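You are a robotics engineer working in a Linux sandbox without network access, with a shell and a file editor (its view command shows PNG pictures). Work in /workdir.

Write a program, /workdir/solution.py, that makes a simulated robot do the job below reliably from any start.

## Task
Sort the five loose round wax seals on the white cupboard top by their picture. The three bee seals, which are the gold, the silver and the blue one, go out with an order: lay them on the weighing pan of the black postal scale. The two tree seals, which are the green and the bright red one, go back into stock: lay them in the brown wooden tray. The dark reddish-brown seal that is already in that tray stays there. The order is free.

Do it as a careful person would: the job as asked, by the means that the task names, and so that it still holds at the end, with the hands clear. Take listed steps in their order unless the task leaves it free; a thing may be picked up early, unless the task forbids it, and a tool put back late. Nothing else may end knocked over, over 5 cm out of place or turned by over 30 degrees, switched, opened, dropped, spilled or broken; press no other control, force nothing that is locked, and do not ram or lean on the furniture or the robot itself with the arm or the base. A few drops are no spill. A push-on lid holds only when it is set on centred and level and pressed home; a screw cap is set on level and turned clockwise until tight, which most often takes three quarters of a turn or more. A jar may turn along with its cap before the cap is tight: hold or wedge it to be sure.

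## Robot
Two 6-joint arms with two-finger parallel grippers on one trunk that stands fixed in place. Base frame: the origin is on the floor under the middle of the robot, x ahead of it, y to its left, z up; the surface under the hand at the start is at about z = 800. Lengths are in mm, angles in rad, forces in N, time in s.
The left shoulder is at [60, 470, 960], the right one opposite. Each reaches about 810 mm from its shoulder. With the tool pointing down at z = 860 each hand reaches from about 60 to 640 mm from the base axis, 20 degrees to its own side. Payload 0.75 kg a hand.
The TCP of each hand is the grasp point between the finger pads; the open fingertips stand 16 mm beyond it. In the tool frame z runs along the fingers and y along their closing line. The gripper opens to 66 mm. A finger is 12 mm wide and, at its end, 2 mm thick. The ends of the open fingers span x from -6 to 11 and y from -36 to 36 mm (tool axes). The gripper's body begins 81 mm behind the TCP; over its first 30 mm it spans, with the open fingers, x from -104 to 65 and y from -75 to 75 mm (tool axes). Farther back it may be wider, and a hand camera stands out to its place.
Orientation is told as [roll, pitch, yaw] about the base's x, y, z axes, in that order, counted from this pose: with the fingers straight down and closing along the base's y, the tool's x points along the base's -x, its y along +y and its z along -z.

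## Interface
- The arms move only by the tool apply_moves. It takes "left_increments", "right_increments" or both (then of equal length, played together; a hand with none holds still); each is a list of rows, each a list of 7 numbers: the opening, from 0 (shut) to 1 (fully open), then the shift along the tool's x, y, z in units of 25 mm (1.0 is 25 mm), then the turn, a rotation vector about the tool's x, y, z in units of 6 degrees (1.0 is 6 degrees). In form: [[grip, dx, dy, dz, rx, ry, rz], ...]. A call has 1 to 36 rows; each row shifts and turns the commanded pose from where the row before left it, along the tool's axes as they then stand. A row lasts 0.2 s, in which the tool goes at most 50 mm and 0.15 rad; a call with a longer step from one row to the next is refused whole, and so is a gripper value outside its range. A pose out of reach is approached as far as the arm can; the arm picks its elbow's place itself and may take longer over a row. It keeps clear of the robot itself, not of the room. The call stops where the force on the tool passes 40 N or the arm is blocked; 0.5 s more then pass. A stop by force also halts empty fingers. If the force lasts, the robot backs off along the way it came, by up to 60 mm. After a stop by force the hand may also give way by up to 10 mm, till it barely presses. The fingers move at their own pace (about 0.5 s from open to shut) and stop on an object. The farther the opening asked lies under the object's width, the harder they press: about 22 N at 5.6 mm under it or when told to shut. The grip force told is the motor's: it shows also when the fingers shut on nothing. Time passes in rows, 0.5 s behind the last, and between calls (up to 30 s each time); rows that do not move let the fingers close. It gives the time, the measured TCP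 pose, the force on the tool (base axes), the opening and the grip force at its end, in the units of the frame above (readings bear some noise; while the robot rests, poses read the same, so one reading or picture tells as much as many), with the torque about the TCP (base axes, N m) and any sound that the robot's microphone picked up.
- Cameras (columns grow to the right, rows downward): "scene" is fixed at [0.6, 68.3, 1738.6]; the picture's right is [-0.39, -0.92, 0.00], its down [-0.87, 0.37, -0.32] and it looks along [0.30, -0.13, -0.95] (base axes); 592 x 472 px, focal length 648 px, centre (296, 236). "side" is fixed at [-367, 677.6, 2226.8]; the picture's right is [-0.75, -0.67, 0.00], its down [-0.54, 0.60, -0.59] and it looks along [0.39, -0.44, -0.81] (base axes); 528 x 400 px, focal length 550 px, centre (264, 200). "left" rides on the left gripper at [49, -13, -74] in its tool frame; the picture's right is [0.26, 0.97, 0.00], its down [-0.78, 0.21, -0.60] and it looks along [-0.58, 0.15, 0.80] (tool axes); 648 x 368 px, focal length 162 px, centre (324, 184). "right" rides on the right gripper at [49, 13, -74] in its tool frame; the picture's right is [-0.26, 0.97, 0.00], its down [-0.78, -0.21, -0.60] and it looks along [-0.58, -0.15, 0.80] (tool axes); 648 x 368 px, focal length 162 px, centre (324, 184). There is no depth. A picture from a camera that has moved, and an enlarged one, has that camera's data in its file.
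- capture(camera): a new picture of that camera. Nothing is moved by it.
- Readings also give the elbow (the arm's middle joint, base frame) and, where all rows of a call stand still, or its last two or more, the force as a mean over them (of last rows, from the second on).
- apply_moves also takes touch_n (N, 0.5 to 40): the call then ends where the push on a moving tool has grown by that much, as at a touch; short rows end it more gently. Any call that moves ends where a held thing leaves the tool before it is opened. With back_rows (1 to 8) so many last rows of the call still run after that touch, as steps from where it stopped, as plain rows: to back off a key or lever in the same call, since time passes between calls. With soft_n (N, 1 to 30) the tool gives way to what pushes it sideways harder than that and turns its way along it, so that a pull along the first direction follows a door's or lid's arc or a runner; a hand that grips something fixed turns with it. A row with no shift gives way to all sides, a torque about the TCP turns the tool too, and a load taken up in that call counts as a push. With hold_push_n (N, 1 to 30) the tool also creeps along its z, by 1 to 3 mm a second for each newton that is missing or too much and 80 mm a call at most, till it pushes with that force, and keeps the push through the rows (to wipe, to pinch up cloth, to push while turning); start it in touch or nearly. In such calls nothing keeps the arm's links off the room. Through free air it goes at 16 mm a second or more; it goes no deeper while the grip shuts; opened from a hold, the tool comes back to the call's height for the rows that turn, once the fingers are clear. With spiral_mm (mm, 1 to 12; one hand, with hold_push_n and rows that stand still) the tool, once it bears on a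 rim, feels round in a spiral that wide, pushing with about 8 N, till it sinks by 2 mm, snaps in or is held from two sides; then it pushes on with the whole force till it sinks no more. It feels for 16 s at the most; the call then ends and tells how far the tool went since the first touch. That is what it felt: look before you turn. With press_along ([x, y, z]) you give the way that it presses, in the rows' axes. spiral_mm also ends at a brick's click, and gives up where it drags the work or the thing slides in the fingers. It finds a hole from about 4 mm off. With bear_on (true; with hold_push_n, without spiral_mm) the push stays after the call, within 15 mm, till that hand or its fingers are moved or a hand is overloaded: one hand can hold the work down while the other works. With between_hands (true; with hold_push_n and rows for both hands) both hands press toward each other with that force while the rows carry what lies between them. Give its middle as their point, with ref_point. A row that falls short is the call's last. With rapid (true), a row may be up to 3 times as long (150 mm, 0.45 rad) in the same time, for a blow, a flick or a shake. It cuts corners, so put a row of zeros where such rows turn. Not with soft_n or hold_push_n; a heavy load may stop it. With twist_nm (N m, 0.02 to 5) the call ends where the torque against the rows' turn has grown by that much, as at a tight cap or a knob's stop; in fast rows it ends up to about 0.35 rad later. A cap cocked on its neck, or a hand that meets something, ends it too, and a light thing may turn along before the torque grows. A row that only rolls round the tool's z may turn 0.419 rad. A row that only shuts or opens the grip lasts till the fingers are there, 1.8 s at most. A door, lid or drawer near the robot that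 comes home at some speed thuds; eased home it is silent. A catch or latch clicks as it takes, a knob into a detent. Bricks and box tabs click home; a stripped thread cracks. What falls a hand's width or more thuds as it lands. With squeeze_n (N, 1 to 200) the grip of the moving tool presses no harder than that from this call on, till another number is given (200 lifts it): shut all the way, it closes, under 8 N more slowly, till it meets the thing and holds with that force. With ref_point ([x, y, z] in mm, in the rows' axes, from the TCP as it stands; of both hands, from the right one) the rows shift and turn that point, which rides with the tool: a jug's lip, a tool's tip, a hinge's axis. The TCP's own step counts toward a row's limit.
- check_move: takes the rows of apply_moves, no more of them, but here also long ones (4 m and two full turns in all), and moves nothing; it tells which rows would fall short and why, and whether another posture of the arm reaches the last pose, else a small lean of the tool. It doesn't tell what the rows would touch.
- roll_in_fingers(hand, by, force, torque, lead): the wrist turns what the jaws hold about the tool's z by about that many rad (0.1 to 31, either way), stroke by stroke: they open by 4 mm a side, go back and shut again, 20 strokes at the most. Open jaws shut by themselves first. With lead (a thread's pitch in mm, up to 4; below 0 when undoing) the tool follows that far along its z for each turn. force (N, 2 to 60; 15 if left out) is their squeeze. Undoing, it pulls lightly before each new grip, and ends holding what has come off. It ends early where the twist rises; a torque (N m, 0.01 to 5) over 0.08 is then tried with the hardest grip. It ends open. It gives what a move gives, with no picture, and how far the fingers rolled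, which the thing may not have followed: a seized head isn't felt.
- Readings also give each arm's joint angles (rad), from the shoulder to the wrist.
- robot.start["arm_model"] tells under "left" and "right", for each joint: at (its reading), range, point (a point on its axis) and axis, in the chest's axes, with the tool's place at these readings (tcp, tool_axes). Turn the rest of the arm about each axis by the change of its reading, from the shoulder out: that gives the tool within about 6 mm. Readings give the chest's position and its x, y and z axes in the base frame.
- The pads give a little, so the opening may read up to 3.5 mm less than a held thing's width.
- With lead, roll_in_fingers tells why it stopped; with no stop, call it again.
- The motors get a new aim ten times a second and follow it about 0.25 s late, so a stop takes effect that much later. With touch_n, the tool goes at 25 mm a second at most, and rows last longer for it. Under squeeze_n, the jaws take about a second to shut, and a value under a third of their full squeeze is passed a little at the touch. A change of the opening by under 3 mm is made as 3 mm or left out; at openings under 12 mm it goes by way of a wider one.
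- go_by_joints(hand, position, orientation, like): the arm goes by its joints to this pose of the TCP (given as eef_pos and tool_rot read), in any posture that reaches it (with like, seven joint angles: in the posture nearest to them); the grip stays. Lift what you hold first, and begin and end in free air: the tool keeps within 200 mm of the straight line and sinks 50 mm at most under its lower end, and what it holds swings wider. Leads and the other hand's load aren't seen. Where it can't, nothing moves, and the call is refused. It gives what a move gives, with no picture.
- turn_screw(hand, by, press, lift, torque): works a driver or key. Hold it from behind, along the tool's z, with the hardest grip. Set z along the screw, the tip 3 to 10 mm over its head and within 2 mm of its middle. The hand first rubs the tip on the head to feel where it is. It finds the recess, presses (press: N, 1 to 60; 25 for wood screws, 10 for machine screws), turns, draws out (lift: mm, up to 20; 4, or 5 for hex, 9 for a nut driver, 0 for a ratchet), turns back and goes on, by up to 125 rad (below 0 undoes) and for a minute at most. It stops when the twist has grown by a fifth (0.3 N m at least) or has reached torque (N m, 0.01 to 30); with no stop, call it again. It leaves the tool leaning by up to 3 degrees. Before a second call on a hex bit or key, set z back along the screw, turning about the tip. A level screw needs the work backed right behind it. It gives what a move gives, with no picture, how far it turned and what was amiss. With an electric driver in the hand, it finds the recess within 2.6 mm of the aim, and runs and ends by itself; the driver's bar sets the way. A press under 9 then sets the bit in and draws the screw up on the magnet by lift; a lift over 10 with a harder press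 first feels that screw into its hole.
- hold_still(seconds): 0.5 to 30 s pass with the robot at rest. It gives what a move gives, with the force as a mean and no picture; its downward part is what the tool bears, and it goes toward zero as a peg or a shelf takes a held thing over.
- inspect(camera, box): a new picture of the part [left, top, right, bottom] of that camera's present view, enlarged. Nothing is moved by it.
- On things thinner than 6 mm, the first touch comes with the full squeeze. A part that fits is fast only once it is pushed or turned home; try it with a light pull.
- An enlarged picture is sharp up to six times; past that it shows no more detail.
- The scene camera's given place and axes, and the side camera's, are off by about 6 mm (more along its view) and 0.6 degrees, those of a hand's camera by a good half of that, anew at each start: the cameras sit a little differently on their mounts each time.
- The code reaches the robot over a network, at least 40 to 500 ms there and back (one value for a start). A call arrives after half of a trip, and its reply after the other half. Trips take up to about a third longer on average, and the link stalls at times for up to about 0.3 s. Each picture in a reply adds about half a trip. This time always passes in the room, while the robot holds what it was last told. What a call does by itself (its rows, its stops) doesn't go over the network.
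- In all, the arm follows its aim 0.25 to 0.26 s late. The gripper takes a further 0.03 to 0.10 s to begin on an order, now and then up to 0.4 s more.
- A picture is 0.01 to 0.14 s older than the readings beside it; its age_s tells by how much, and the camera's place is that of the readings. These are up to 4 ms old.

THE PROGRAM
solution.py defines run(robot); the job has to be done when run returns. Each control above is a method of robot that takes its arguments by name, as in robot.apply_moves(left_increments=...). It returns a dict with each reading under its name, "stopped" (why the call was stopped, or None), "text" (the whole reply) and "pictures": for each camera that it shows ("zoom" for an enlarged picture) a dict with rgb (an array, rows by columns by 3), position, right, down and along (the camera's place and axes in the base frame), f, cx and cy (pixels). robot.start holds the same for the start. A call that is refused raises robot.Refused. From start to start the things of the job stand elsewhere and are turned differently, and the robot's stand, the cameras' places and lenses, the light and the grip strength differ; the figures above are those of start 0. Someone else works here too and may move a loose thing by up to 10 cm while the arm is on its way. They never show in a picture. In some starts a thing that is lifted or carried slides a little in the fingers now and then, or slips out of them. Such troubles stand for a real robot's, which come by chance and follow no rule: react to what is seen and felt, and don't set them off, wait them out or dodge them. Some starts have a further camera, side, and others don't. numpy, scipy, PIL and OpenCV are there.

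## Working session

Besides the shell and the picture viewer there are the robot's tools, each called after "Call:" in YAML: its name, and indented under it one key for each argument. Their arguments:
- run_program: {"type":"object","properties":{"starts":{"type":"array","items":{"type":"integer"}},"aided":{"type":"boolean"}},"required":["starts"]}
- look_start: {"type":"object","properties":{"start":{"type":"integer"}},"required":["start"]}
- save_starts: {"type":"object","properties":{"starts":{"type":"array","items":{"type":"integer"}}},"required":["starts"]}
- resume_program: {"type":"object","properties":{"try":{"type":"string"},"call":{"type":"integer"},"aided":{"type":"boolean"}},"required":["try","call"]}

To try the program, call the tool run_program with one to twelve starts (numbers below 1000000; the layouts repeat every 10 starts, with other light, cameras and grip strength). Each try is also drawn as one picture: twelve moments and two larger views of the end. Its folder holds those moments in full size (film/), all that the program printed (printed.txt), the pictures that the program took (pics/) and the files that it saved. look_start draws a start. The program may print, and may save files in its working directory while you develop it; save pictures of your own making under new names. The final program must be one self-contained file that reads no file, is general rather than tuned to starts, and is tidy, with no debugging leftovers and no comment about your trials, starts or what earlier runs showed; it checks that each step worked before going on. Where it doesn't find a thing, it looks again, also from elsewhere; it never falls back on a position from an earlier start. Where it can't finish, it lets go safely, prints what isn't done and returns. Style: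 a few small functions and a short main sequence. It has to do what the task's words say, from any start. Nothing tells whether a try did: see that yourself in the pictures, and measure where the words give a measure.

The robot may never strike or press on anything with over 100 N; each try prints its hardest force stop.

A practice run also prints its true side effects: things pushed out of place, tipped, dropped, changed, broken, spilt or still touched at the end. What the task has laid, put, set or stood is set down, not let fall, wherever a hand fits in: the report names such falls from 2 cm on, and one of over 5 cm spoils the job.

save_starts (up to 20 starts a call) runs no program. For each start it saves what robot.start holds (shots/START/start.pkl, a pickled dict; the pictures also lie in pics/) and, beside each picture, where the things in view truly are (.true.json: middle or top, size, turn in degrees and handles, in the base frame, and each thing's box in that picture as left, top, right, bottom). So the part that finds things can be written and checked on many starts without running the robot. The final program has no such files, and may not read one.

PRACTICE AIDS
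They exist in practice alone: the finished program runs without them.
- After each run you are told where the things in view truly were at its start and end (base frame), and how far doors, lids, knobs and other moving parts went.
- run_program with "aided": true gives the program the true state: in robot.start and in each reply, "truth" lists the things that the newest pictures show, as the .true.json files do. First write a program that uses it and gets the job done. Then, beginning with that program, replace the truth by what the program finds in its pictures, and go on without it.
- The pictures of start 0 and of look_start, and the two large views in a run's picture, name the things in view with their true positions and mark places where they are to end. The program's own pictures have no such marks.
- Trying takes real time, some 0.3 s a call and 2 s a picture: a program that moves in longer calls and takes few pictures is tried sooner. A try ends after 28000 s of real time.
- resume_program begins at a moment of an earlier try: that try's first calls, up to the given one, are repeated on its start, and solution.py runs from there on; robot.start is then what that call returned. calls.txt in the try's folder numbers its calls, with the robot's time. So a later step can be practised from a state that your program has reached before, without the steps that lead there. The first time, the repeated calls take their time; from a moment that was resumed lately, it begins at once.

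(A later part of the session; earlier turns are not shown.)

View /tmp/a.png

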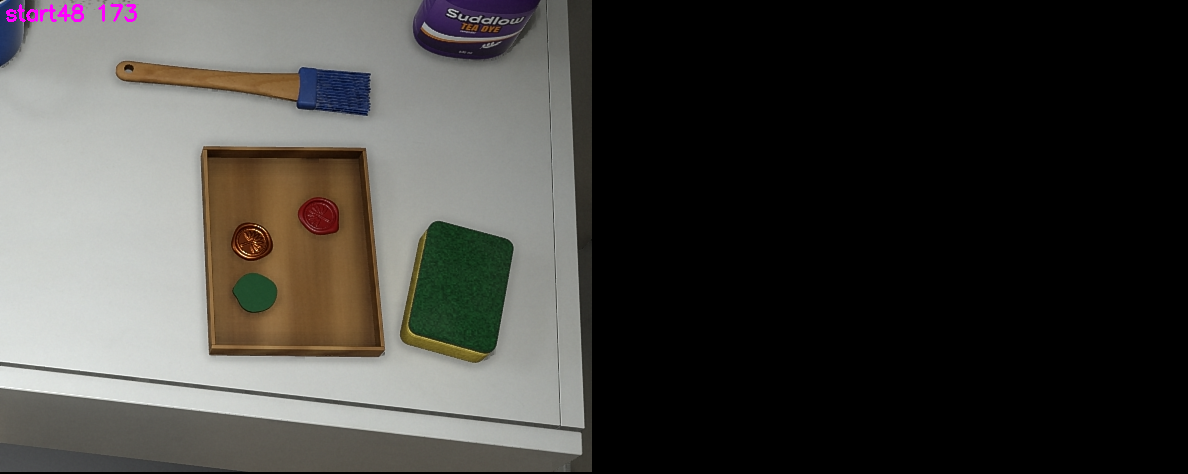

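```bash
cd /workdir && wc -l dev/sol.py && cat dev/sol.py | sed -n 1,420p
```

```text
657 dev/sol.py
"""Sort the wax seals: the bees onto the scale's pan, the trees into the wooden tray.

The fixed camera maps the seals. The arms' readings are off by millimetres and degrees,
so each hand finds its true pose from the mapped seals in its own camera.
Lengths are in mm; a hand's pose is the point between its fingertips and the tool's axes.
"""
import itertools
from dataclasses import dataclass, replace

import cv2
import numpy as np
from scipy.ndimage import binary_dilation, binary_opening, map_coordinates, maximum_filter
from scipy.optimize import least_squares, minimize
from scipy.spatial.transform import Rotation

TABLE = 800.0
RIM = TABLE + 18                    # top of the scale and of the tray's walls
AREA = np.array([[220, -380], [600, 400]])
SEAL_RADIUS, SEAL_HEIGHT = 16.5, 4.0
GOALS = {"gold": "scale", "silver": "scale", "blue": "scale", "green": "tray", "red": "tray"}
VIEWPOINTS = [(350, 50), (290, 10), (400, 130), (330, 220), (440, 220)]   # for the left hand; mirrored for the right
CLUTTER = [((0, 360), 0.35, 0, 12),      # hues, least saturation, border and height of: the brush,
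           ((60, 300), 0.45, 24, 35),    # the sponge,
           ((180, 300), 0.45, 24, 75),   # the mug's handle
           ((180, 300), 0.45, 0, 98)]    # and the mug
DRIFT = [4.0, 4.0, 1.5, 0.006, 0.006, 0.02]   # of a hand's error from one picture to the next
TRIES = 7                           # for each seal
TIP = 16.0                          # from the TCP to the fingertips
FULL_OPENING, OPENING = 66.0, 50.0
UP = np.array([0.0, 0.0, 1.0])
DOWN = np.diag([-1.0, 1.0, -1.0])   # the tool's axes at zero roll, pitch and yaw


class Retry(Exception):
    """A step did not work out; the hand draws back and the top is looked at afresh."""


def turn(axes, degrees):
    return Rotation.from_euler(axes, degrees, degrees=True).as_matrix()


def grid(low, high, step):
    """The (x, y) points of a rectangle, as an array of rows by columns by 2."""
    return np.stack(np.meshgrid(*(np.arange(a, b + 1e-6, step) for a, b in zip(low, high)), indexing="ij"), -1)


def at_height(xy, z):
    return np.concatenate([xy, np.full((*np.shape(xy)[:-1], 1), z)], -1)


# ---------------------------------------------------------------- seeing

@dataclass
class View:
    """A picture with its camera; a hand's camera also knows where the fingers are."""
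    rgb: np.ndarray
    position: np.ndarray
    axes: np.ndarray
    f: float
    centre: np.ndarray
    fingers: tuple = None

    @classmethod
    def of(cls, picture):
        axes = np.stack([picture[k] for k in ("right", "down", "along")], 1)
        return cls(picture["rgb"].astype(np.float32), np.array(picture["position"]), axes,
                   picture["f"], np.array([picture["cx"], picture["cy"]]))

    def project(self, points):
        local = (points - self.position) @ self.axes
        return local[..., :2] / np.maximum(local[..., 2:], 1.0) * self.f + self.centre

    def locate(self, pixel, z):
        ray = self.axes @ np.append((pixel - self.centre) / self.f, 1)
        return self.position + ray * (z - self.position[2]) / ray[2]

    def shows(self, points):
        pixels = self.project(points)
        seen = ((pixels > 1) & (pixels < np.array(self.rgb.shape[1::-1]) - 1)).all(-1)
        if self.fingers:
            tip, axes, opening = self.fingers
            eye, rays = (self.position - tip) @ axes, (points - self.position) @ axes
            x, y, _ = np.moveaxis(eye - rays * eye[2] / np.maximum(rays[..., 2:], 1.0), -1, 0)
            seen &= (x > 6) | (abs(y) < opening / 2 - 0.5)
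        return seen

    def box(self, points):
        pixels, size = self.project(points).reshape(-1, 2), self.rgb.shape[1::-1]
        low = np.clip(pixels.min(0), 0, np.subtract(size, 40))
        return [int(v) for v in (*low, *np.clip(pixels.max(0), low + 40, size))]

    def sample(self, points):
        """The colours at a grid of points, as shares of the top's white, and which are seen."""
        pixels = (self.project(points) - 0.5).astype(np.float32)
        colours = cv2.remap(self.rgb, pixels, None, cv2.INTER_LINEAR, borderMode=cv2.BORDER_REPLICATE)
        return colours / self.white(), self.shows(points)

    def white(self):
        pixels = self.rgb[::4, ::4].reshape(-1, 3)
        level = pixels.min(1)
        return np.median(pixels[level >= 0.7 * np.percentile(level, 97)], 0) + 1


def colour_name(colours):
    """Name a seal by its colour ratios, which hold in shadow and under glare."""
    red, green, blue = np.log(colours + 0.1).mean(0)
    if red - green > 0.25 and green - blue < 0.13:
        return "red"
    if red - green > 0.42:
        return "brown"
    if green - blue > 0.06:
        return "green" if green - red > 0.05 else "gold"
    return "blue" if blue - green > 0.12 else "silver"


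def find_discs(view, low, high, step=0.5):
    """Seal-sized discs as (score, colour, pixel), best first. Their edges face one middle, all the way round."""
    points = at_height(grid(low, high, step), TABLE + SEAL_HEIGHT / 2)
    colours, seen = view.sample(points)
    image = np.log(colours + 0.05)
    image = cv2.GaussianBlur(image, (0, 0), 0.7 / step) - cv2.GaussianBlur(image, (0, 0), 2 / step)
    slope = (cv2.Sobel(image, -1, 0, 1) + 1j * cv2.Sobel(image, -1, 1, 0)) / (8 * step)
    edges = (slope ** 2).mean(2) / ((abs(slope) ** 2).mean(2) + 0.005 ** 2) * seen
    offsets = grid((-19, -19), (19, 19), step) @ [1, 1j]
    radius, angle, n = abs(offsets), np.angle(offsets), len(offsets) // 2
    facing = (abs(radius - 14.5) <= 3.5) * np.exp(2j * angle)
    fit = cv2.filter2D(edges.real, -1, facing.real) + cv2.filter2D(edges.imag, -1, facing.imag)
    fit = cv2.GaussianBlur(fit, (0, 0), 1 / step) / abs(facing).sum()
    peaks = (fit == maximum_filter(fit, n)) & (fit > 0.25)
    outline = abs(radius - 16) <= 3
    sectors = (angle[outline] * 8 / np.pi % 16).astype(int)
    discs = []
    for i, j in np.argwhere(peaks[n:-n, n:-n]) + n:
        around = np.s_[i - n:i + n + 1, j - n:j + n + 1]
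        shares = np.bincount(sectors, (edges[around] * np.exp(-2j * angle)).real[outline]) / np.bincount(sectors)
        score = np.sort(shares)[:8].mean()
        if score > 0.3 and seen[around][outline].mean() > 0.9:
            discs.append((score, colour_name(colours[around][radius < 14]), view.project(points[i, j])))
    return sorted(discs, key=lambda disc: -disc[0])


def hsv(colours):
    return np.moveaxis(cv2.cvtColor(colours.astype(np.float32), cv2.COLOR_RGB2HSV), -1, 0)


def is_black(colours):
    return colours.max(-1) < 0.4


def is_wood(colours):
    hue, saturation, value = hsv(colours)
    return (hue > 12) & (hue < 50) & (saturation > 0.3) & (value > 0.08)


@dataclass
class Place:
    """The scale, the tray or the free top between them. `room` is the part in which seals may lie."""
    side: str
    size: tuple
    room: tuple
    floor: float
    looks: callable
    keys: tuple = ()                # where a key may be, from the middle
    middle: np.ndarray = None
    axes: np.ndarray = None
    taker: "Hand" = None            # a hand that has to reach what is laid here

    def margin(self, xy):
        """How far a point lies inside the room."""
        return (np.divide(self.room, 2) - abs((xy - self.middle) @ self.axes)).min(-1)

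    def covers(self, xy, border=0):
        return (abs((xy - self.middle) @ self.axes) < np.divide(self.size, 2) + border).all(-1)


PLACES = {"scale": Place("left", (220, 170), (104, 146), RIM, is_black, tuple(itertools.product((-86, 86), (-55, 55)))),
          "tray": Place("right", (170, 130), (164, 124), TABLE + 3, is_wood)}


def find_place(place, views):
    """The place at the pose where its outline best parts its own colour from the rest."""
    points = at_height(grid(*AREA, 2), (TABLE + RIM) / 2)
    votes = np.zeros(points.shape[:2], np.float32)
    for view in views:
        colours, seen = view.sample(points)
        votes += (2 * place.looks(colours) - 1) * seen
    offsets, fits = grid((-150, -150), (150, 150), 2), []
    for angle in range(0, 180, 3):
        axes = turn("z", angle)[:2, :2]
        outside = (abs(offsets @ axes) - np.divide(place.size, 2)).max(-1)
        inner, outer = (outside < 0) & (outside > -12), (outside > 0) & (outside < 12)
        score = cv2.filter2D(votes, -1, inner / inner.sum() - outer / outer.sum(), borderType=cv2.BORDER_CONSTANT)
        peak = np.unravel_index(score.argmax(), score.shape)
        fits.append((score[peak] / 2, points[peak][:2], axes))
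    score, middle, axes = max(fits, key=lambda fit: fit[0])
    note("place", place.side, score, middle, np.degrees(np.arctan2(axes[1, 0], axes[0, 0])))
    return replace(place, middle=middle, axes=axes) if score > 0.4 else None


class Top:
    """What is known of the cupboard top: the two places and where each seal lies."""

    def __init__(self, robot):
        whole = View.of(robot.capture(camera="scene")["pictures"]["scene"])
        self.views, self.far_views, self.tiles, self.sightings = [whole], [], [], {}
        for y in np.linspace(AREA[0, 1], AREA[1, 1] - 290, 3):
            low, high = (AREA[0, 0], y), (AREA[1, 0], y + 290)
            box = whole.box(at_height(grid(low, high, 10), TABLE))
            self.tiles.append(View.of(robot.inspect(camera="scene", box=box)["pictures"]["zoom"]))
            self.add_seals(self.tiles[-1], low, high)
        self.find_places()

    def add_seals(self, view, low, high):
        """Keep the best sighting of each colour; a hand's camera only adds those that are missing."""
        known = set(self.sightings) if view.fingers else set()
        for score, colour, pixel in find_discs(view, low, high):
            if colour not in known and score > self.sightings.get(colour, (0.44,))[0]:
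                self.sightings[colour] = score, view, pixel

    def find_places(self):
        self.places = {name: find_place(place, self.views) for name, place in PLACES.items()}
        self.seals = {}
        for colour, (_, view, pixel) in self.sightings.items():
            self.seals[colour] = view.locate(pixel, TABLE + SEAL_HEIGHT / 2)
            for place in filter(None, self.places.values()):
                raised = view.locate(pixel, place.floor + SEAL_HEIGHT / 2)
                if place.covers(raised[:2]):
                    self.seals[colour] = raised
        note("seals", {c: (np.round(p, 1).tolist(), round(float(self.sightings[c][0]), 2)) for c, p in self.seals.items()})

    def add(self, view):
        self.views.append(view)
        self.add_seals(view, *AREA)
        self.find_places()

    def to_do(self):
        """The seals that are not seen lying in their place."""
        return [colour for colour, goal in GOALS.items() if colour not in self.seals or not self.places[goal]
                or self.places[goal].margin(self.seals[colour][:2]) < SEAL_RADIUS - 2]

    def midway(self, taker):
        """The part of the top between the two places, where one hand can pass a seal to the other."""
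        if not all(self.places.values()):
            raise Retry("the scale or the tray is not seen")
        middle = np.mean([place.middle for place in self.places.values()], 0) - [15, 0]
        return Place(None, None, (140, 200), TABLE, None, middle=middle, axes=np.eye(2), taker=taker)

    def obstacles(self, but):
        """Points on all that the hand has to stay clear of, other than the seal `but`."""
        circle = np.array([turn("z", angle)[0] for angle in range(0, 360, 15)]) * SEAL_RADIUS
        points = [seal + circle + UP * SEAL_HEIGHT / 2 for colour, seal in self.seals.items() if colour != but]
        for place in filter(None, self.places.values()):
            half = np.divide(place.size, 2)
            outline = grid(-half, half, 5)
            outline = outline[(abs(outline) > half - 1).any(-1)]
            points.append(at_height(place.middle + outline @ place.axes.T, RIM + 2))
            points += [at_height(place.middle + place.axes @ key, RIM + 3) + circle for key in place.keys]
        floor = at_height(grid(*AREA, 3), TABLE)
        unknown = np.all([np.linalg.norm(floor - seal, axis=-1) > 1.5 * SEAL_RADIUS for seal in self.seals.values()]
                         + [~place.covers(floor[..., :2], 12) for place in self.places.values() if place], 0)
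        samples = [(hsv(colours), unknown & seen) for colours, seen in (view.sample(floor) for view in self.views + self.far_views)]
        for (low, high), least, border, height in CLUTTER:
            mask = np.any([free & (h >= low) & (h <= high) & (s > least) & (v > 0.12) for (h, s, v), free in samples], 0)
            mask = binary_dilation(binary_opening(mask, np.ones((3, 3))), np.hypot(*grid((-24, -24), (24, 24), 3).T) <= border)
            points.append(floor[::2, ::2][mask[::2, ::2]] + UP * height)
        return np.concatenate(points)

    def grooves(self, seal):
        """Points on long dark lines near a seal, such as the gap between the top and its doors."""
        floor = at_height(grid(seal[:2] - 60, seal[:2] + 60, 1), TABLE)
        colours, seen = max((tile.sample(floor) for tile in self.tiles), key=lambda sample: sample[1].sum())
        dark = cv2.morphologyEx(colours.mean(2), cv2.MORPH_BLACKHAT, np.ones((7, 1))) > 0.08
        return floor[cv2.morphologyEx((dark & seen).astype(np.uint8), cv2.MORPH_OPEN, np.ones((1, 25))) > 0]


# ---------------------------------------------------------------- a hand

class Hand:
    def __init__(self, robot, side):
        self.robot, self.side, self.sign = robot, side, 1 if side == "left" else -1
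        self.read(robot.start)
        self.command, self.opening = self.reading, OPENING
        self.wide = View.of(robot.start["pictures"][side])
        self.camera_axes = self.reading[1].T @ self.wide.axes
        self.camera_offset = np.array([49.0, -13.0 * self.sign, -74.0 - TIP])
        self.mount = None                # the camera's shift on its mount, in tool axes
        self.error = np.zeros(6)         # true pose less read pose: shift and rotation vector
        self.doubt = np.diag([15, 15, 8, 0.07, 0.07, 0.07]) ** 2
        tip, axes = self.reading
        self.fingertip_box = self.box(tip + at_height(grid((-25, -45), (20, 45), 5), 0) @ axes.T)
        self.fingertip_pictures = []
        model = robot.start["arm_model"][side]
        shoulder, elbow, wrist = np.array(model["point"])[[1, 3, 5]]
        self.shoulder = shoulder + robot.start["chest position"]
        self.reach = np.linalg.norm(elbow - shoulder) + np.linalg.norm(wrist - elbow) - 8    # short of straight
        self.length = np.linalg.norm(model["tcp"] - wrist) + TIP

    def read(self, reply):
        axes = Rotation.from_euler("xyz", reply[f"{self.side}_tool_rot"]).as_matrix() @ DOWN
        self.reading = reply[f"{self.side}_eef_pos"] + TIP * axes[:, 2], axes
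        self.width, self.force = reply[f"{self.side}_grip_width"], np.array(reply[f"{self.side}_ft_force"])

    def pose(self, error=None):
        error = self.error if error is None else error
        return self.reading[0] + error[:3], Rotation.from_rotvec(error[3:]).as_matrix() @ self.reading[1]

    def as_read(self, tip, axes):
        return tip - self.error[:3], Rotation.from_rotvec(-self.error[3:]).as_matrix() @ axes

    def wrist(self, tip, axes):
        return tip - self.length * axes[:, 2] - self.shoulder

    def slack(self, tip, axes):
        """How much farther the arm could stretch with the fingertips a little above this point."""
        return self.reach - np.linalg.norm(self.wrist(*self.as_read(tip + UP * 55, axes)))

    def drive(self, tip, axes, step=30.0):
        """Move the commanded pose, in the readings' terms, in a straight line and let the arm settle."""
        wrist = self.wrist(tip, axes)
        tip = tip - wrist * max(0, 1 - self.reach / np.linalg.norm(wrist))
        start, start_axes = self.command
        shift = tip - start - TIP * (axes - start_axes)[:, 2]
        rotation = Rotation.from_matrix(start_axes.T @ axes).as_rotvec()
        count = int(min(34, 1 + max(np.linalg.norm(shift) / step, np.linalg.norm(rotation) / 0.12)))
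        grip, rows = self.opening / FULL_OPENING, []
        for i in range(count):
            now = start_axes @ Rotation.from_rotvec(rotation * i / count).as_matrix()
            rows.append([grip, *(shift @ now / count / 25).tolist(), *(np.degrees(rotation) / count / 6).tolist()])
        reply = self.robot.apply_moves(**{f"{self.side}_increments": rows + [[grip] + [0.0] * 6] * 2})
        self.read(reply)
        self.command = tip, axes
        note("drive", self.side, reply["clock"], "cmd", tip, "read", self.reading[0], "true", self.pose()[0], "tilt", np.degrees(self.pose()[1][2, :2]), "F", reply[f"{self.side}_ft_force"], "w", self.width, reply["stopped"])
        if reply["stopped"] or "out of reach" in reply["text"]:
            self.command = self.reading
            raise Retry(f"the {self.side} arm's move ended early ({reply['stopped'] or 'out of reach'})")

    def go(self, tip, axes, step=30.0):
        self.drive(*self.as_read(tip, axes), step)

    def shift(self, by, step=10.0):
        self.drive(self.command[0] + by, self.command[1], step)

    def open_to(self, opening):
        self.opening = opening
        self.shift(np.zeros(3))

    def lag(self):
        return self.command[0] - self.reading[0]

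    def holds(self):
        return self.opening == 0 and self.width > 2

    def park(self):
        tip = self.command[0]
        if tip[2] < TABLE + 150:
            self.shift(UP * (TABLE + 150 - tip[2]), 20)
        self.drive(np.array([280, 460 * self.sign, TABLE + 230]), DOWN)

    def corrected(self, view, error=None):
        tip, axes = self.pose(error)
        offset = self.camera_offset + (0 if self.mount is None else self.mount)
        return replace(view, position=tip + axes @ offset, axes=axes @ self.camera_axes,
                       fingers=(tip, axes, self.width))

    def box(self, points):
        return self.corrected(self.wide).box(points)

    def look(self, box=None):
        """A picture from the hand's camera, enlarged to the box if one is given."""
        if box is None:
            view = View.of(self.robot.capture(camera=self.side)["pictures"][self.side])
        else:
            view = View.of(self.robot.inspect(camera=self.side, box=box)["pictures"]["zoom"])
        axes = view.axes @ self.camera_axes.T
        self.reading = view.position - axes @ self.camera_offset, axes
        return self.corrected(view)

    def find_mount(self):
        """Find the camera's shift on its mount by fitting the fingertips' outline to its pictures."""
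        view = self.look(self.fingertip_box)
        self.fingertip_pictures.append(np.log(view.rgb.mean(2) + 10))
        tip, axes, opening = view.fingers
        corners = np.array([[7.8, 13.4, -20], [5, 2.2, 0], [5, 0.2, 0], [-4.6, 0.2, 0], [-13, 2.6, -20]]) + [0, opening / 2, 0]
        shares = np.linspace(0.1, 0.9, 10)[:, None]
        edges = [(corners[i] * [1, side, 1], corners[i + 1] * [1, side, 1], side) for side in (-1, 1) for i in (0, 2, 3)]
        outline = tip + np.concatenate([a + (b - a) * shares for a, b, _ in edges]) @ axes.T
        lines = [side * np.subtract(*view.project(tip + np.array([a, b]) @ axes.T)) for a, b, side in edges]
        outward = np.repeat([[dy, -dx] / np.hypot(dx, dy) for dx, dy in lines], len(shares), 0)

        def contrast(mounts, blur):
            pixels, steps = view.project(outline - (mounts @ axes.T)[:, None]) - 0.5, []
            for picture in self.fingertip_pictures:
                image = cv2.GaussianBlur(picture, (0, 0), blur)
                out, inside = (map_coordinates(image, (pixels + s * blur * outward).T[::-1], order=1, mode="nearest") for s in (1.5, -1.5))
                steps.append(np.tanh((out - inside) / 0.6))
            return np.max(steps, 0).mean(0)

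        mount = np.zeros(3)
        for span, step, blur in ((np.array([12, 12, 27]), 1.5, 4), (2, 0.5, 2), (0.8, 0.2, 1.5)):
            steps = np.array(list(itertools.product(*(np.arange(-s, s + 0.01, step) for s in span * np.ones(3)))))
            mounts = mount + steps @ self.camera_axes.T
            scores = contrast(mounts, blur)
            mount = mounts[scores.argmax()]
        note("mount", self.side, mount, scores.max())
        if scores.max() > 0.76:
            self.mount = mount

    def locate(self, seals):
        """Look at mapped seals and correct the hand's pose by them; gives the colours that fit."""
        points = np.array(list(seals.values()))
        before, prior = self.error, self.doubt + np.diag(DRIFT) ** 2
        weights = np.linalg.inv(np.linalg.cholesky(prior))
        gates = (25, 8) if self.is_level() else (70, 15, 8)
        view = self.look(self.box(points[:, None] + at_height(grid((-1, -1), (1, 1), 2).reshape(-1, 2), 0) * (gates[0] + 10)))

        def fit(matches):
            def residuals(error):
                seen = self.corrected(view, error)
                misses = [(seen.locate(pixel, seals[c][2]) - seals[c])[:2] / 0.7 for c, pixel in matches.items()]
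                return np.concatenate([*misses, weights @ (error - before)])
```

```bash
cd /workdir && cat dev/sol.py | sed -n '421,900p'
```

```text
            result = least_squares(residuals, before, x_scale=np.sqrt(prior.diagonal()))
            return result.cost - 8 * len(matches), result.x, np.linalg.inv(result.jac.T @ result.jac), list(matches)

        for gate in gates:
            seen, matches = self.corrected(view), {}
            for score, colour, pixel in find_discs(seen, points[:, :2].min(0) - gate - 25, points[:, :2].max(0) + gate + 25):
                if colour in seals and np.linalg.norm(seen.locate(pixel, seals[colour][2]) - seals[colour]) < gate:
                    matches.setdefault(colour, pixel)
            subsets = itertools.chain(*(itertools.combinations(matches, n) for n in range(max(0, len(matches) - 2), len(matches) + 1)))
            cost, self.error, self.doubt, colours = min((fit({c: matches[c] for c in subset}) for subset in subsets), key=lambda r: r[0])
        note("locate", self.side, list(matches), len(colours), cost + 8 * len(colours), self.error[:3], np.degrees(self.error[3:]), "sd", np.sqrt(self.doubt.diagonal()) * [1, 1, 1, 57, 57, 57])
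        return colours

    def in_view(self, seals, middle, radius):
        """The seal at the middle, and those within the radius that the camera can see."""
        view = self.corrected(self.wide)
        return {c: p for c, p in seals.items() if np.linalg.norm(p - middle) <= radius * view.shows(p)}

    def is_level(self):
        """Whether the hand's tilt is known well enough for both fingertips to meet the top."""
        return self.doubt.diagonal()[3:5].max() < np.radians(1.3) ** 2


# ---------------------------------------------------------------- planning

def clearance(points, tip, axes, opening):
    """The least gap between the points and the fingers or the gripper's body."""
    x, y, z = ((points - tip) @ axes).T
    rise = np.clip(-z, 0, 70)
    fingers = np.max([abs(x) - 5 - 0.42 * rise, abs(y) - opening / 2 - 2 - 0.57 * rise, z], 0)
    body = np.max([x - 65, -104 - x, abs(y) - 75, z + 81 + TIP], 0)
    camera = np.max([abs(x - 55) - 25, abs(y) - 35, z + 72], 0)
    return min(fingers.min(), body.min(), camera.min())


def orientation(yaw, lean):
    """Tool axes with a level closing line, the fingertips leaning away from the camera's side."""
    return turn("ZY", (yaw, -lean)) @ DOWN


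def bearing(hand, point):
    return np.degrees(np.arctan2(*(point - hand.shoulder)[1::-1]))


def plan_grasp(hand, seal, place, obstacles, grooves):
    """The yaw and lean that are in reach and leave the most room, here and on the way to the place."""
    tip = seal - UP * SEAL_HEIGHT / 2
    way = np.linspace(at_height(tip[:2], RIM + 15), at_height(place.middle, RIM + 15), 6)[:4]
    options = []
    for twist, lean in itertools.product(range(-90, 91, 10), range(0, 31, 3)):
        yaw = bearing(hand, tip) + twist
        axes = orientation(yaw, lean)
        slack = hand.slack(tip, axes)
        if slack > 4:
            gap = min(clearance(obstacles, tip, axes, OPENING), *(clearance(obstacles, p, axes, 32) for p in way))
            on_groove = len(grooves) and clearance(grooves + UP * 3, tip, axes, OPENING) < 2
            options.append((min(gap, 9) + min(slack, 25) / 10 - lean / 4 - abs(twist) / 40 - 4 * on_groove, gap, slack, on_groove, yaw, lean))
    if not options:
        raise Retry("it is out of reach")
    note("grasp", max(options))
    return max(options)[-2:]


def plan_spot(hand, place, seals, obstacles, yaw, lean):
    """Where to lay a seal: well inside the place and clear of the others, leaving room for more."""
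    half = np.divide(place.room, 2) - SEAL_RADIUS - 14
    options = []
    near = obstacles[np.linalg.norm(obstacles[:, :2] - place.middle, axis=1) < 220]
    for xy in place.middle + grid(-half, half, 7).reshape(-1, 2) @ place.axes.T:
        tip = at_height(xy, place.floor)
        apart = min([np.linalg.norm(xy - seal[:2]) - 2 * SEAL_RADIUS for seal in seals] + [99])
        for twist in range(-90, 91, 15):
            axes = orientation(bearing(hand, tip) + twist, lean)
            if hand.slack(tip, axes) > 8 and (not place.taker or place.taker.slack(tip, DOWN) > -10):
                gap = min(clearance(near, tip, axes, 42), apart)
                options.append((min(gap, 16) - abs(bearing(hand, tip) + twist - yaw) / 60 + np.linalg.norm(xy - place.middle) / 100, gap, tip, axes))
    if not options:
        raise Retry("there is no spot for it within reach")
    best = max(options, key=lambda option: option[0])
    note("spot", best[:3])
    return best[2:]


# ---------------------------------------------------------------- handling

def overlook(hand, top, colour):
    """Look over the top from above; this fixes the hand's pose and fills in what the map lacks."""
    hand.opening, located = OPENING, False
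    for x, y in VIEWPOINTS:
        hand.drive(np.array([x, y * hand.sign, TABLE + 185]), DOWN)
        if hand.mount is None:
            hand.find_mount()
        if hand.mount is not None and top.seals and len(hand.locate(top.seals)) >= (2 if hand.is_level() else 3):
            located = True
            top.add(hand.look())
            if hand.is_level() and top.places[GOALS[colour]] and set(GOALS) <= set(top.seals):
                break
    if not (located and top.places[GOALS[colour]] and colour in top.seals):
        raise Retry(f"the {hand.side} hand does not see all it needs")
    hand.drive(hand.command[0], orientation(0, 25))
    top.far_views.append(hand.look())


def aim(hand, seals, colour, radius=0):
    """Correct the hand's pose by a seal and its neighbours within the radius."""
    if colour not in hand.locate(hand.in_view(seals, seals[colour], radius)):
        raise Retry("it is not where it was")


def touch_down(hand, target):
    """Sink onto the target, at last in small steps, till the fingertips stand lightly; gives their height over it."""
    trailing, forces = hand.lag()[2], [hand.force]
    hand.shift(target + UP * 5 - hand.pose()[0], 8)
    heights, free = [hand.pose()[0][2]], True
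    for _ in range(24):
        aside = np.clip(0.7 * (target - hand.pose()[0])[:2], -2, 2) * free
        hand.shift(np.append(aside, -2.5))
        heights.append(hand.pose()[0][2])
        stalled, push = -np.diff(heights) < 1, hand.force - np.median(forces, 0)
        if stalled[-1] and push[2] > 4 or stalled[-3:].sum() == 3:
            hand.shift(UP * np.clip(trailing - hand.lag()[2] - 2.5, 0, 12))
            return heights[-1] - target[2]
        forces.append(hand.force)
        free = not stalled[-1] and np.linalg.norm(push) < 5
    raise Retry("the fingers meet no surface")


def pick(hand, seals, colour, yaw, lean):
    """Stand the open fingertips on both sides of a seal and grip it by its edge."""
    seal, axes = seals[colour], orientation(yaw, lean)
    stand = seal - UP * SEAL_HEIGHT / 2 - min(lean / 4, 4) * orientation(yaw, 0)[:, 0]
    back = axes[:, 2] / axes[2, 2]
    hand.go(stand + back * 150, axes)
    hand.go(stand + back * 110, axes, 15)
    hand.locate(hand.in_view(seals, seal, 300))
    hand.go(stand + back * 47, axes, 12)
    aim(hand, seals, colour, 130)
    hand.go(stand + hand.lag() + UP * 20, axes, 10)
    aim(hand, seals, colour)
    height = touch_down(hand, stand)
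    hand.locate({colour: seal})
    miss = (stand - hand.pose()[0]) @ orientation(yaw, 0)
    note("at touch", height, miss)
    if abs(height) > 15 or abs(miss[0]) > 4 or abs(miss[1]) > 6:
        raise Retry("the fingertips do not stand beside it")
    hand.error[2] -= height
    hand.open_to(0)
    note("gripped", hand.width)
    if abs(hand.width + 2 - 2 * SEAL_RADIUS) > 5:
        hand.open_to(OPENING)
        raise Retry("it does not lie flat between the fingers")


def carry(hand, spot, axes):
    """Bring the held seal low over the top to a spot and stand it there; gives the height over the spot."""
    tip, now = hand.pose()
    hand.go(at_height(tip[:2], RIM + 30), now, 10)
    hand.go(at_height(spot[:2], RIM + 30), axes, 20)
    hand.go(spot + UP * 5, axes, 8)
    if not hand.holds():
        raise Retry("it has slipped out of the fingers")
    height = touch_down(hand, spot)
    note("set down", height, spot - hand.pose()[0])
    return height


def let_go(hand):
    """Take the push off the seal that has been set down, and open."""
    hand.shift(2.5 * UP)
    hand.open_to(hand.width + 12)


def move_seal(hand, top, colour, place):
    """Bring one seal to a place; if it cannot be laid there, it is put back."""
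    note("=====", colour)
    seal, obstacles = top.seals[colour], top.obstacles(but=colour)
    yaw, lean = plan_grasp(hand, seal, place, obstacles, top.grooves(seal))
    spot, axes = plan_spot(hand, place, [p for c, p in top.seals.items() if c != colour], obstacles, yaw, lean)
    pick(hand, top.seals, colour, yaw, lean)
    try:
        if carry(hand, spot, axes) > 10:
            raise Retry("something is in its way")
    except Retry:
        hand.open_to(0)
        if hand.holds():
            carry(hand, seal - UP * SEAL_HEIGHT / 2, orientation(yaw, lean))
            let_go(hand)
        raise
    let_go(hand)


def withdraw(hand):
    """Set down whatever is still in the hand and take the arm out of the scene camera's view."""
    for _ in range(3):
        try:
            if hand.holds():
                touch_down(hand, hand.pose()[0] - UP * 5)
                let_go(hand)
            return hand.park()
        except Retry as trouble:
            print(f"While drawing back: {trouble}.")


def attempt(robot, hands, top, colour):
    """Try to sort one seal, or to bring it into its hand's reach; gives the top as it is afterwards."""
    hand, helper = sorted(hands, key=lambda hand: hand.side != PLACES[GOALS[colour]].side)
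    try:
        overlook(hand, top, colour)
        if colour not in top.to_do():
            return top
        seal, place = top.seals[colour], top.places[GOALS[colour]]
        if hand.slack(seal, DOWN) < min(-25, helper.slack(seal, DOWN) - 20):
            hand.park()
            hand, place = helper, top.midway(taker=hand)
            overlook(hand, top, colour)
        move_seal(hand, top, colour, place)
    except Retry as trouble:
        print(f"The {colour} seal needs another try: {trouble}.")
    finally:
        withdraw(hand)
    return Top(robot)


def run(robot):
    hands = [Hand(robot, "left"), Hand(robot, "right")]
    tries, left = dict.fromkeys(GOALS, 0), list(GOALS)
    try:
        for hand in hands:
            withdraw(hand)
            hand.find_mount()
        top = Top(robot)
        while (left := top.to_do()) and tries[colour := min(left, key=tries.get)] < TRIES:
            tries[colour] += 1
            top = attempt(robot, hands, top, colour)
    except robot.Refused as trouble:
        print(f"The robot refused a call: {trouble}")
    print(f"Not sorted: {', '.join(left)}." if left else "All five seals are sorted.")
```

```bash
cd /workdir && cat dev/tail.py && cat dev/rep.py && ls -d */ | head -30 && ls tries 2>/dev/null | tail -20
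```

```text
# ================= debug harness
import pickle, time, traceback
np.set_printoptions(precision=1, suppress=True, linewidth=250, legacy="1.25")
_TR = []
def note(*a):
    def f(v):
        if isinstance(v, (float, np.floating)): return f"{v:.2f}"
        if isinstance(v, tuple): return "(" + " ".join(f(x) for x in v) + ")"
        return str(v)
    _TR.append(f"[{_R.n}] " + " ".join(f(v) for v in a))
class _Rec:
    def __init__(s, robot):
        s.robot, s.start, s.Refused, s.log, s.n = robot, robot.start, robot.Refused, [("start", {}, robot.start)], 0
    def __getattr__(s, name):
        def call(**k):
            r = getattr(s.robot, name)(**k); s.n += 1
            s.log.append((name, k, r)); return r
        return call
_run = run
def run(robot):
    global _R, print
    _R = _Rec(robot); real = print
    def print(*a):
        note("PRINT", *a); real(*a)
    try:
        _run(_R)
    except Exception:
        note(traceback.format_exc()); raise
    finally:
        note("cpu", time.process_time())
        open("trace.txt", "w").write("\n".join(_TR) + "\n")
        for _, _, r in _R.log:
            for p in r.get("pictures", {}).values():
                p["jpg"] = cv2.imencode(".png", p.pop("rgb"))[1]
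        pickle.dump(_R.log, open("log.pkl", "wb"))
import sys,pickle,numpy as np,re
np.set_printoptions(precision=0,suppress=True,linewidth=200)
def moves(L):
    "true displacements of things, with call numbers"
    known={};out=[]
    for i,(n,k,r) in enumerate(L):
        T=r.get('truth') or []
        if not r.get('pictures'): continue
        names={t['name'] for t in T if 'centre' in t}
        for name in names:
            P=[np.array(t['centre']) for t in T if t['name']==name and 'centre' in t]
            K=known.setdefault(name,[])
            for p in P:
                if not any(np.linalg.norm(p-q)<2.5 for q in K):
                    if K and i>7: out.append((i,name,p,[t.get('tilt') for t in T if t['name']==name and 'centre' in t and np.allclose(t['centre'],p)][0]))
                    K.append(p)
    return out
for r in sys.argv[2:]:
    print('=======',r)
    ev=[]
    for l in open(f'runs/{r}/trace.txt'):
        m=re.match(r'\[(\d+)\] (.*)',l)
        if m and re.search(sys.argv[1],m[2]): ev.append((int(m[1]),m[2][:170]))
    if 'TRUE' in sys.argv[1]:
        L=pickle.load(open(f'runs/{r}/log.pkl','rb'))
        ev+=[(i,f'   TRUE {n} {p} tilt {t}') for i,n,p,t in moves(L) if 'pellet' not in n]
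    for i,t in sorted(ev,key=lambda e:e[0]): print(i,t)
data/
dev/
pics/
runs/
shots/
start0/
```

```bash
cd /workdir && ls runs | tr '\n' ' ' && du -sh runs && df -h . | tail -1 && grep -n -A12 "gripped" runs/014_start48/trace.txt | cut -c1-200 | head -90
```

```text
002_start0 003_start12 003_start15 003_start3 003_start4 003_start7 003_start8 004_start6 005_start0 005_start1 006_start0 006_start1 007_start0 007_start2 007_start7 008_start3 008_start5 008_start8 009_start4 009_start5 009_start6 009_start9 010_start20 010_start21 010_start22 010_start23 010_start27 010_start28 010_start34 010_start36 011_start20 011_start23 012_start32 012_start46 013_start32 013_start46 014_start40 014_start41 014_start42 014_start43 014_start44 014_start45 014_start47 014_start48 014_start49 014_start56 2.6G	runs
/dev/vda        252G  4.3G   77G   6% /
36:[29] gripped 31.70
37-[30] drive left 37.70 cmd [313.4 116.4 848.6] read [312.5 120.7 836.3] true [317.1 129.8 835.7] tilt [1.  0.4] F [-0.5, 1.6, -8.9] w 31.70 None
38-[31] drive left 40.10 cmd [381.9 220.4 848.6] read [382.2 218.9 841.2] true [386.8 228.  840.6] tilt [ 0.9 -0.2] F [11.6, -11.2, -4.6] w 31.70 None
39-[32] drive left 41.90 cmd [381.9 220.4 823.6] read [384.2 217.5 830.6] true [388.8 226.6 830.1] tilt [-0.8  0.1] F [2.9, -3.7, 5.4] w 31.70 None
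40-[33] drive left 43.10 cmd [379.6 223.3 816.5] read [381.9 219.9 822.8] true [386.5 229.  822.3] tilt [-0.8  0.1] F [2.8, -3.2, 5.8] w 31.70 None
41-[34] drive left 44.30 cmd [379.5 223.7 814. ] read [381.9 220.1 820.7] true [386.5 229.2 820.2] tilt [-0.8  0. ] F [3.1, -2.3, 5.6] w 31.70 None
42-[35] drive left 45.50 cmd [379.5 223.9 811.5] read [381.9 221.  818.5] true [386.5 230.1 818. ] tilt [-0.8  0. ] F [2.1, -3.9, 7.2] w 31.70 None
43-[36] drive left 46.70 cmd [379.5 223.5 809. ] read [382.4 220.7 818.4] true [387.  229.8 817.9] tilt [-1.   0.1] F [-1.3, 0.2, 12.2] w 31.70 None
44-[37] drive left 47.90 cmd [379.5 223.5 809. ] read [382.4 220.7 818.4] true [387.  229.8 817.9] tilt [-1.   0.1] F [-1.2, 1.2, 12.5] w 31.70 None
45-[37] set down -0.13 [-0.5 -0.3  0.1]
46-[38] drive left 49.10 cmd [379.5 223.5 811.5] read [382.4 220.7 818.4] true [387.  229.8 817.9] tilt [-1.   0.1] F [1.1, -1.9, 8.3] w 31.70 None
47-[39] drive left 50.70 cmd [379.5 223.5 811.5] read [383.3 221.  818.8] true [387.9 230.  818.3] tilt [-1.2  0.2] F [4.7, -2.8, 2.7] w 43.40 None
48-[40] drive left 53.10 cmd [379.5 223.5 950. ] read [378.  225.3 938.3] true [382.6 234.3 937.7] tilt [ 1.5 -0.2] F [-0.3, 0.7, -9.6] w 43.70 None
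--
76:[63] gripped 30.20
77-[64] drive left 83.20 cmd [312.1  49.  848.3] read [311.6  53.  834.3] true [317.6  62.6 834. ] tilt [0.7 0.7] F [7.1, -9.9, -5.0] w 30.20 None
78-[65] drive left 86.80 cmd [338.5 304.  848.3] read [339.1 301.1 846.5] true [345.1 310.7 846.2] tilt [ 0.4 -0.1] F [11.2, -8.4, -3.5] w 30.20 None
79-[66] drive left 88.70 cmd [338.5 304.  823.3] read [342.1 299.5 830.9] true [348.1 309.  830.6] tilt [-1.   0.5] F [1.1, -2.0, 6.3] w 30.20 None
80-[67] drive left 90.10 cmd [334.9 308.5 815.7] read [338.3 304.7 822.6] true [344.3 314.2 822.3] tilt [-0.9  0.3] F [1.8, -2.7, 5.5] w 30.20 None
81-[68] drive left 91.30 cmd [335.  308.  813.2] read [338.4 304.6 820.7] true [344.4 314.1 820.4] tilt [-0.9  0.3] F [2.6, -1.2, 6.2] w 30.20 None
82-[69] drive left 92.50 cmd [335.1 307.5 810.7] read [338.7 304.3 818.5] true [344.7 313.8 818.2] tilt [-1.1  0.5] F [1.5, 0.8, 11.0] w 30.20 None
83-[70] drive left 93.70 cmd [335.1 307.5 808.2] read [339.3 304.  818.4] true [345.3 313.6 818.1] tilt [-1.2  0.4] F [-0.3, 0.5, 21.1] w 30.20 None
84-[71] drive left 94.90 cmd [335.1 307.5 808.3] read [339.3 304.  818.4] true [345.3 313.6 818.1] tilt [-1.3  0.6] F [1.3, 0.7, 21.1] w 30.20 None
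85-[71] set down 0.10 [-0.8 -0.1 -0.1]
86-[72] drive left 96.10 cmd [335.1 307.5 810.8] read [339.3 304.  818.5] true [345.3 313.6 818.2] tilt [-1.3  0.6] F [-0.1, 0.6, 12.1] w 30.20 None
87-[73] drive left 98.10 cmd [335.1 307.5 810.8] read [339.4 304.2 819.1] true [345.4 313.8 818.8] tilt [-1.2  0.5] F [-4.3, 2.8, -1.3] w 42.20 None
88-[74] drive left 100.50 cmd [335.1 307.5 950. ] read [333.2 308.1 943.3] true [339.2 317.7 943. ] tilt [ 1.  -0.3] F [0.0, 1.0, -8.5] w 42.20 None
--
117:[98] gripped 30.70
118-[99] drive left 131.70 cmd [363.1  81.3 847.9] read [361.7  85.5 831.7] true [367.3  93.3 831.8] tilt [1.4 0.2] F [-0.1, 3.5, -8.5] w 30.70 None
119-[100] drive left 134.50 cmd [338.9 249.8 847.9] read [337.5 246.7 843.8] true [343.1 254.5 843.9] tilt [0.7 0. ] F [9.9, -10.8, -2.3] w 30.70 None
120-[101] drive left 136.30 cmd [338.9 249.8 822.9] read [341.3 244.5 830.1] true [346.9 252.3 830.2] tilt [-1.   0.3] F [2.3, -2.4, 6.8] w 30.70 None
121-[102] drive left 137.70 cmd [336.5 255.  815.7] read [339.4 250.1 822.9] true [344.9 257.9 823. ] tilt [-0.9  0.3] F [1.7, -2.6, 6.4] w 30.70 None
122-[103] drive left 138.90 cmd [336.2 254.7 813.2] read [339.3 250.5 820.3] true [344.9 258.3 820.4] tilt [-1.   0.3] F [1.3, -2.7, 5.4] w 30.70 None
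123-[104] drive left 140.10 cmd [336.  254.2 810.7] read [339.2 250.1 818.2] true [344.8 257.9 818.3] tilt [-1.   0.3] F [3.2, -1.4, 8.9] w 30.70 None
124-[105] drive left 141.30 cmd [335.8 254.  808.2] read [339.5 249.9 818. ] true [345.1 257.6 818.1] tilt [-1.1  0.4] F [2.2, -0.7, 17.0] w 30.70 None
125-[106] drive left 142.50 cmd [335.8 254.  808.3] read [339.5 250.  818. ] true [345.1 257.7 818.1] tilt [-1.1  0.4] F [1.1, 0.5, 15.2] w 30.70 None
126-[106] set down 0.11 [-0.6 -0.2 -0.1]
127-[107] drive left 143.70 cmd [335.8 254.  810.8] read [339.5 249.9 818.1] true [345.1 257.6 818.2] tilt [-1.1  0.4] F [3.9, -1.5, 9.8] w 30.70 None
128-[108] drive left 145.90 cmd [335.8 254.  810.8] read [339.3 250.3 818.3] true [344.9 258.1 818.4] tilt [-1.   0.4] F [2.9, -3.1, 2.1] w 42.70 None
129-[109] drive left 148.30 cmd [335.8 254.  950. ] read [334.  255.1 943.2] true [339.6 262.8 943.3] tilt [1.3 0.1] F [-0.4, -0.1, -9.6] w 42.70 None
--
157:[132] gripped 30.70
158-[133] drive right 178.70 cmd [340.1   0.1 849. ] read [338.9  -6.3 829.7] true [341.3 -12.8 828.7] tilt [1.5 0.1] F [-0.8, -4.2, -8.3] w 30.70 None
159-[134] drive right 181.60 cmd [ 337.6 -176.1  849. ] read [ 336.2 -167.2  842.1] true [ 338.6 -173.7  841.1] tilt [1.  0.4] F [2.7, 3.7, 1.4] w 0.00 stopped in row 9 (right hand): the held thing le
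160-[135] drive right 182.80 cmd [ 336.2 -167.2  842.1] read [ 336.2 -167.3  842. ] true [ 338.6 -173.8  841. ] tilt [1.  0.5] F [2.3, 3.5, 0.2] w 0.00 None
161-[135] PRINT The green seal needs another try: the right arm's move ended early (stopped in row 9 (right hand): the held thing left the tool; the commanded pose is now the measured one).
162-[136] drive right 185.00 cmd [ 336.2 -167.2  950. ] read [ 334.8 -168.8  939.7] true [ 337.2 -175.3  938.7] tilt [2.5 0.7] F [-2.1, -1.0, -8.7] w 0.00 None
163-[137] drive right 188.20 cmd [ 280. -460. 1030.] read [ 283.8 -458.9 1029.3] true [ 286.2 -465.4 1028.3] tilt [ 0.7 -1. ] F [7.9, 2.8, 3.2] w 0.00 None
164-[141] place left 0.92 [368. 272.] 0.00
165-[141] place right 0.80 [ 372. -176.] 6.00
166-[141] seals {'green': ([333.7, -151.5, 805.0], 0.82), 'brown': ([376.1, -146.6, 805.0], 0.77), 'red': ([277.9, -23.5, 802.0], 0.83), 'blue': ([342.3, 258.2, 820.0], 0.87), 'gold': ([385.0, 228.8, 
167-[142] drive right 193.70 cmd [350. -50. 985.] read [349.1 -51.  987.2] true [351.5 -57.5 986.2] tilt [ 0.5 -1.6] F [-15.8, -22.3, -9.2] w 50.40 None
168-[143] locate right ['red', 'blue', 'green', 'gold', 'brown'] 5 6.60 [ 4.5 -0.8  1.4] [-1.4 -0.2  2. ] sd [2.3 1.3 1.  0.3 0.7 0.1]
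169-[144] place left 1.01 [368. 270.] 0.00
--
190:[159] gripped 30.50
191-[160] drive right 214.80 cmd [275.5 -21.6 848.6] read [274.9 -26.2 831.9] true [276.7 -29.6 831.3] tilt [ 0.8 -1.7] F [-2.5, -4.4, -8.2] w 30.50 None
192-[161] drive right 218.00 cmd [ 396.1 -194.3  848.6] read [ 396.1 -192.4  840.8] true [ 397.9 -195.9  840.2] tilt [0.6 0.8] F [13.5, 12.6, -2.7] w 30.70 None
193-[162] drive right 220.20 cmd [ 396.1 -194.3  808.6] read [ 399.8 -190.5  816.2] true [ 401.6 -193.9  815.6] tilt [-0.9 -0.7] F [2.8, 2.6, 6.0] w 30.70 None
194-[163] drive right 221.60 cmd [ 392.4 -198.1  800.9] read [ 395.4 -193.7  807.2] true [ 397.2 -197.1  806.6] tilt [-0.9 -0.7] F [4.4, 2.0, 5.5] w 30.70 None
195-[164] drive right 222.80 cmd [ 392.9 -198.5  798.4] read [ 395.7 -193.7  805.2] true [ 397.5 -197.1  804.6] tilt [-0.7 -0.5] F [3.4, 3.0, 6.9] w 30.70 None
196-[165] drive right 224.00 cmd [ 393.2 -198.9  795.9] read [ 396.2 -193.4  804.6] true [ 398.  -196.8  804. ] tilt [-1.  -0.7] F [1.5, 2.0, 10.2] w 30.70 None
197-[166] drive right 225.20 cmd [ 393.2 -198.9  793.4] read [ 396.8 -193.   804.4] true [ 398.6 -196.4  803.9] tilt [-1.1 -0.8] F [1.1, 0.9, 11.1] w 30.70 None
198-[167] drive right 226.40 cmd [ 393.2 -198.9  794.3] read [ 396.8 -192.9  804.3] true [ 398.6 -196.3  803.8] tilt [-1.1 -0.9] F [-1.8, -1.2, 10.3] w 30.70 None
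199-[167] set down 0.85 [-0.7 -1.4 -0.8]
200-[168] drive right 227.60 cmd [ 393.2 -198.9  796.8] read [ 396.7 -192.9  804.3] true [ 398.5 -196.3  803.8] tilt [-1.1 -0.9] F [2.5, 3.8, 7.0] w 30.70 None
201-[169] drive right 229.80 cmd [ 393.2 -198.9  796.8] read [ 396.9 -193.   804.5] true [ 398.7 -196.5  804. ] tilt [-1.1 -0.9] F [-2.7, -2.5, 0.0] w 42.70 None
202-[170] drive right 232.50 cmd [ 393.2 -198.9  950. ] read [ 392.  -200.   937.8] true [ 393.8 -203.4  937.2] tilt [1.  1.5] F [-1.3, -3.0, -9.3] w 42.70 None
```

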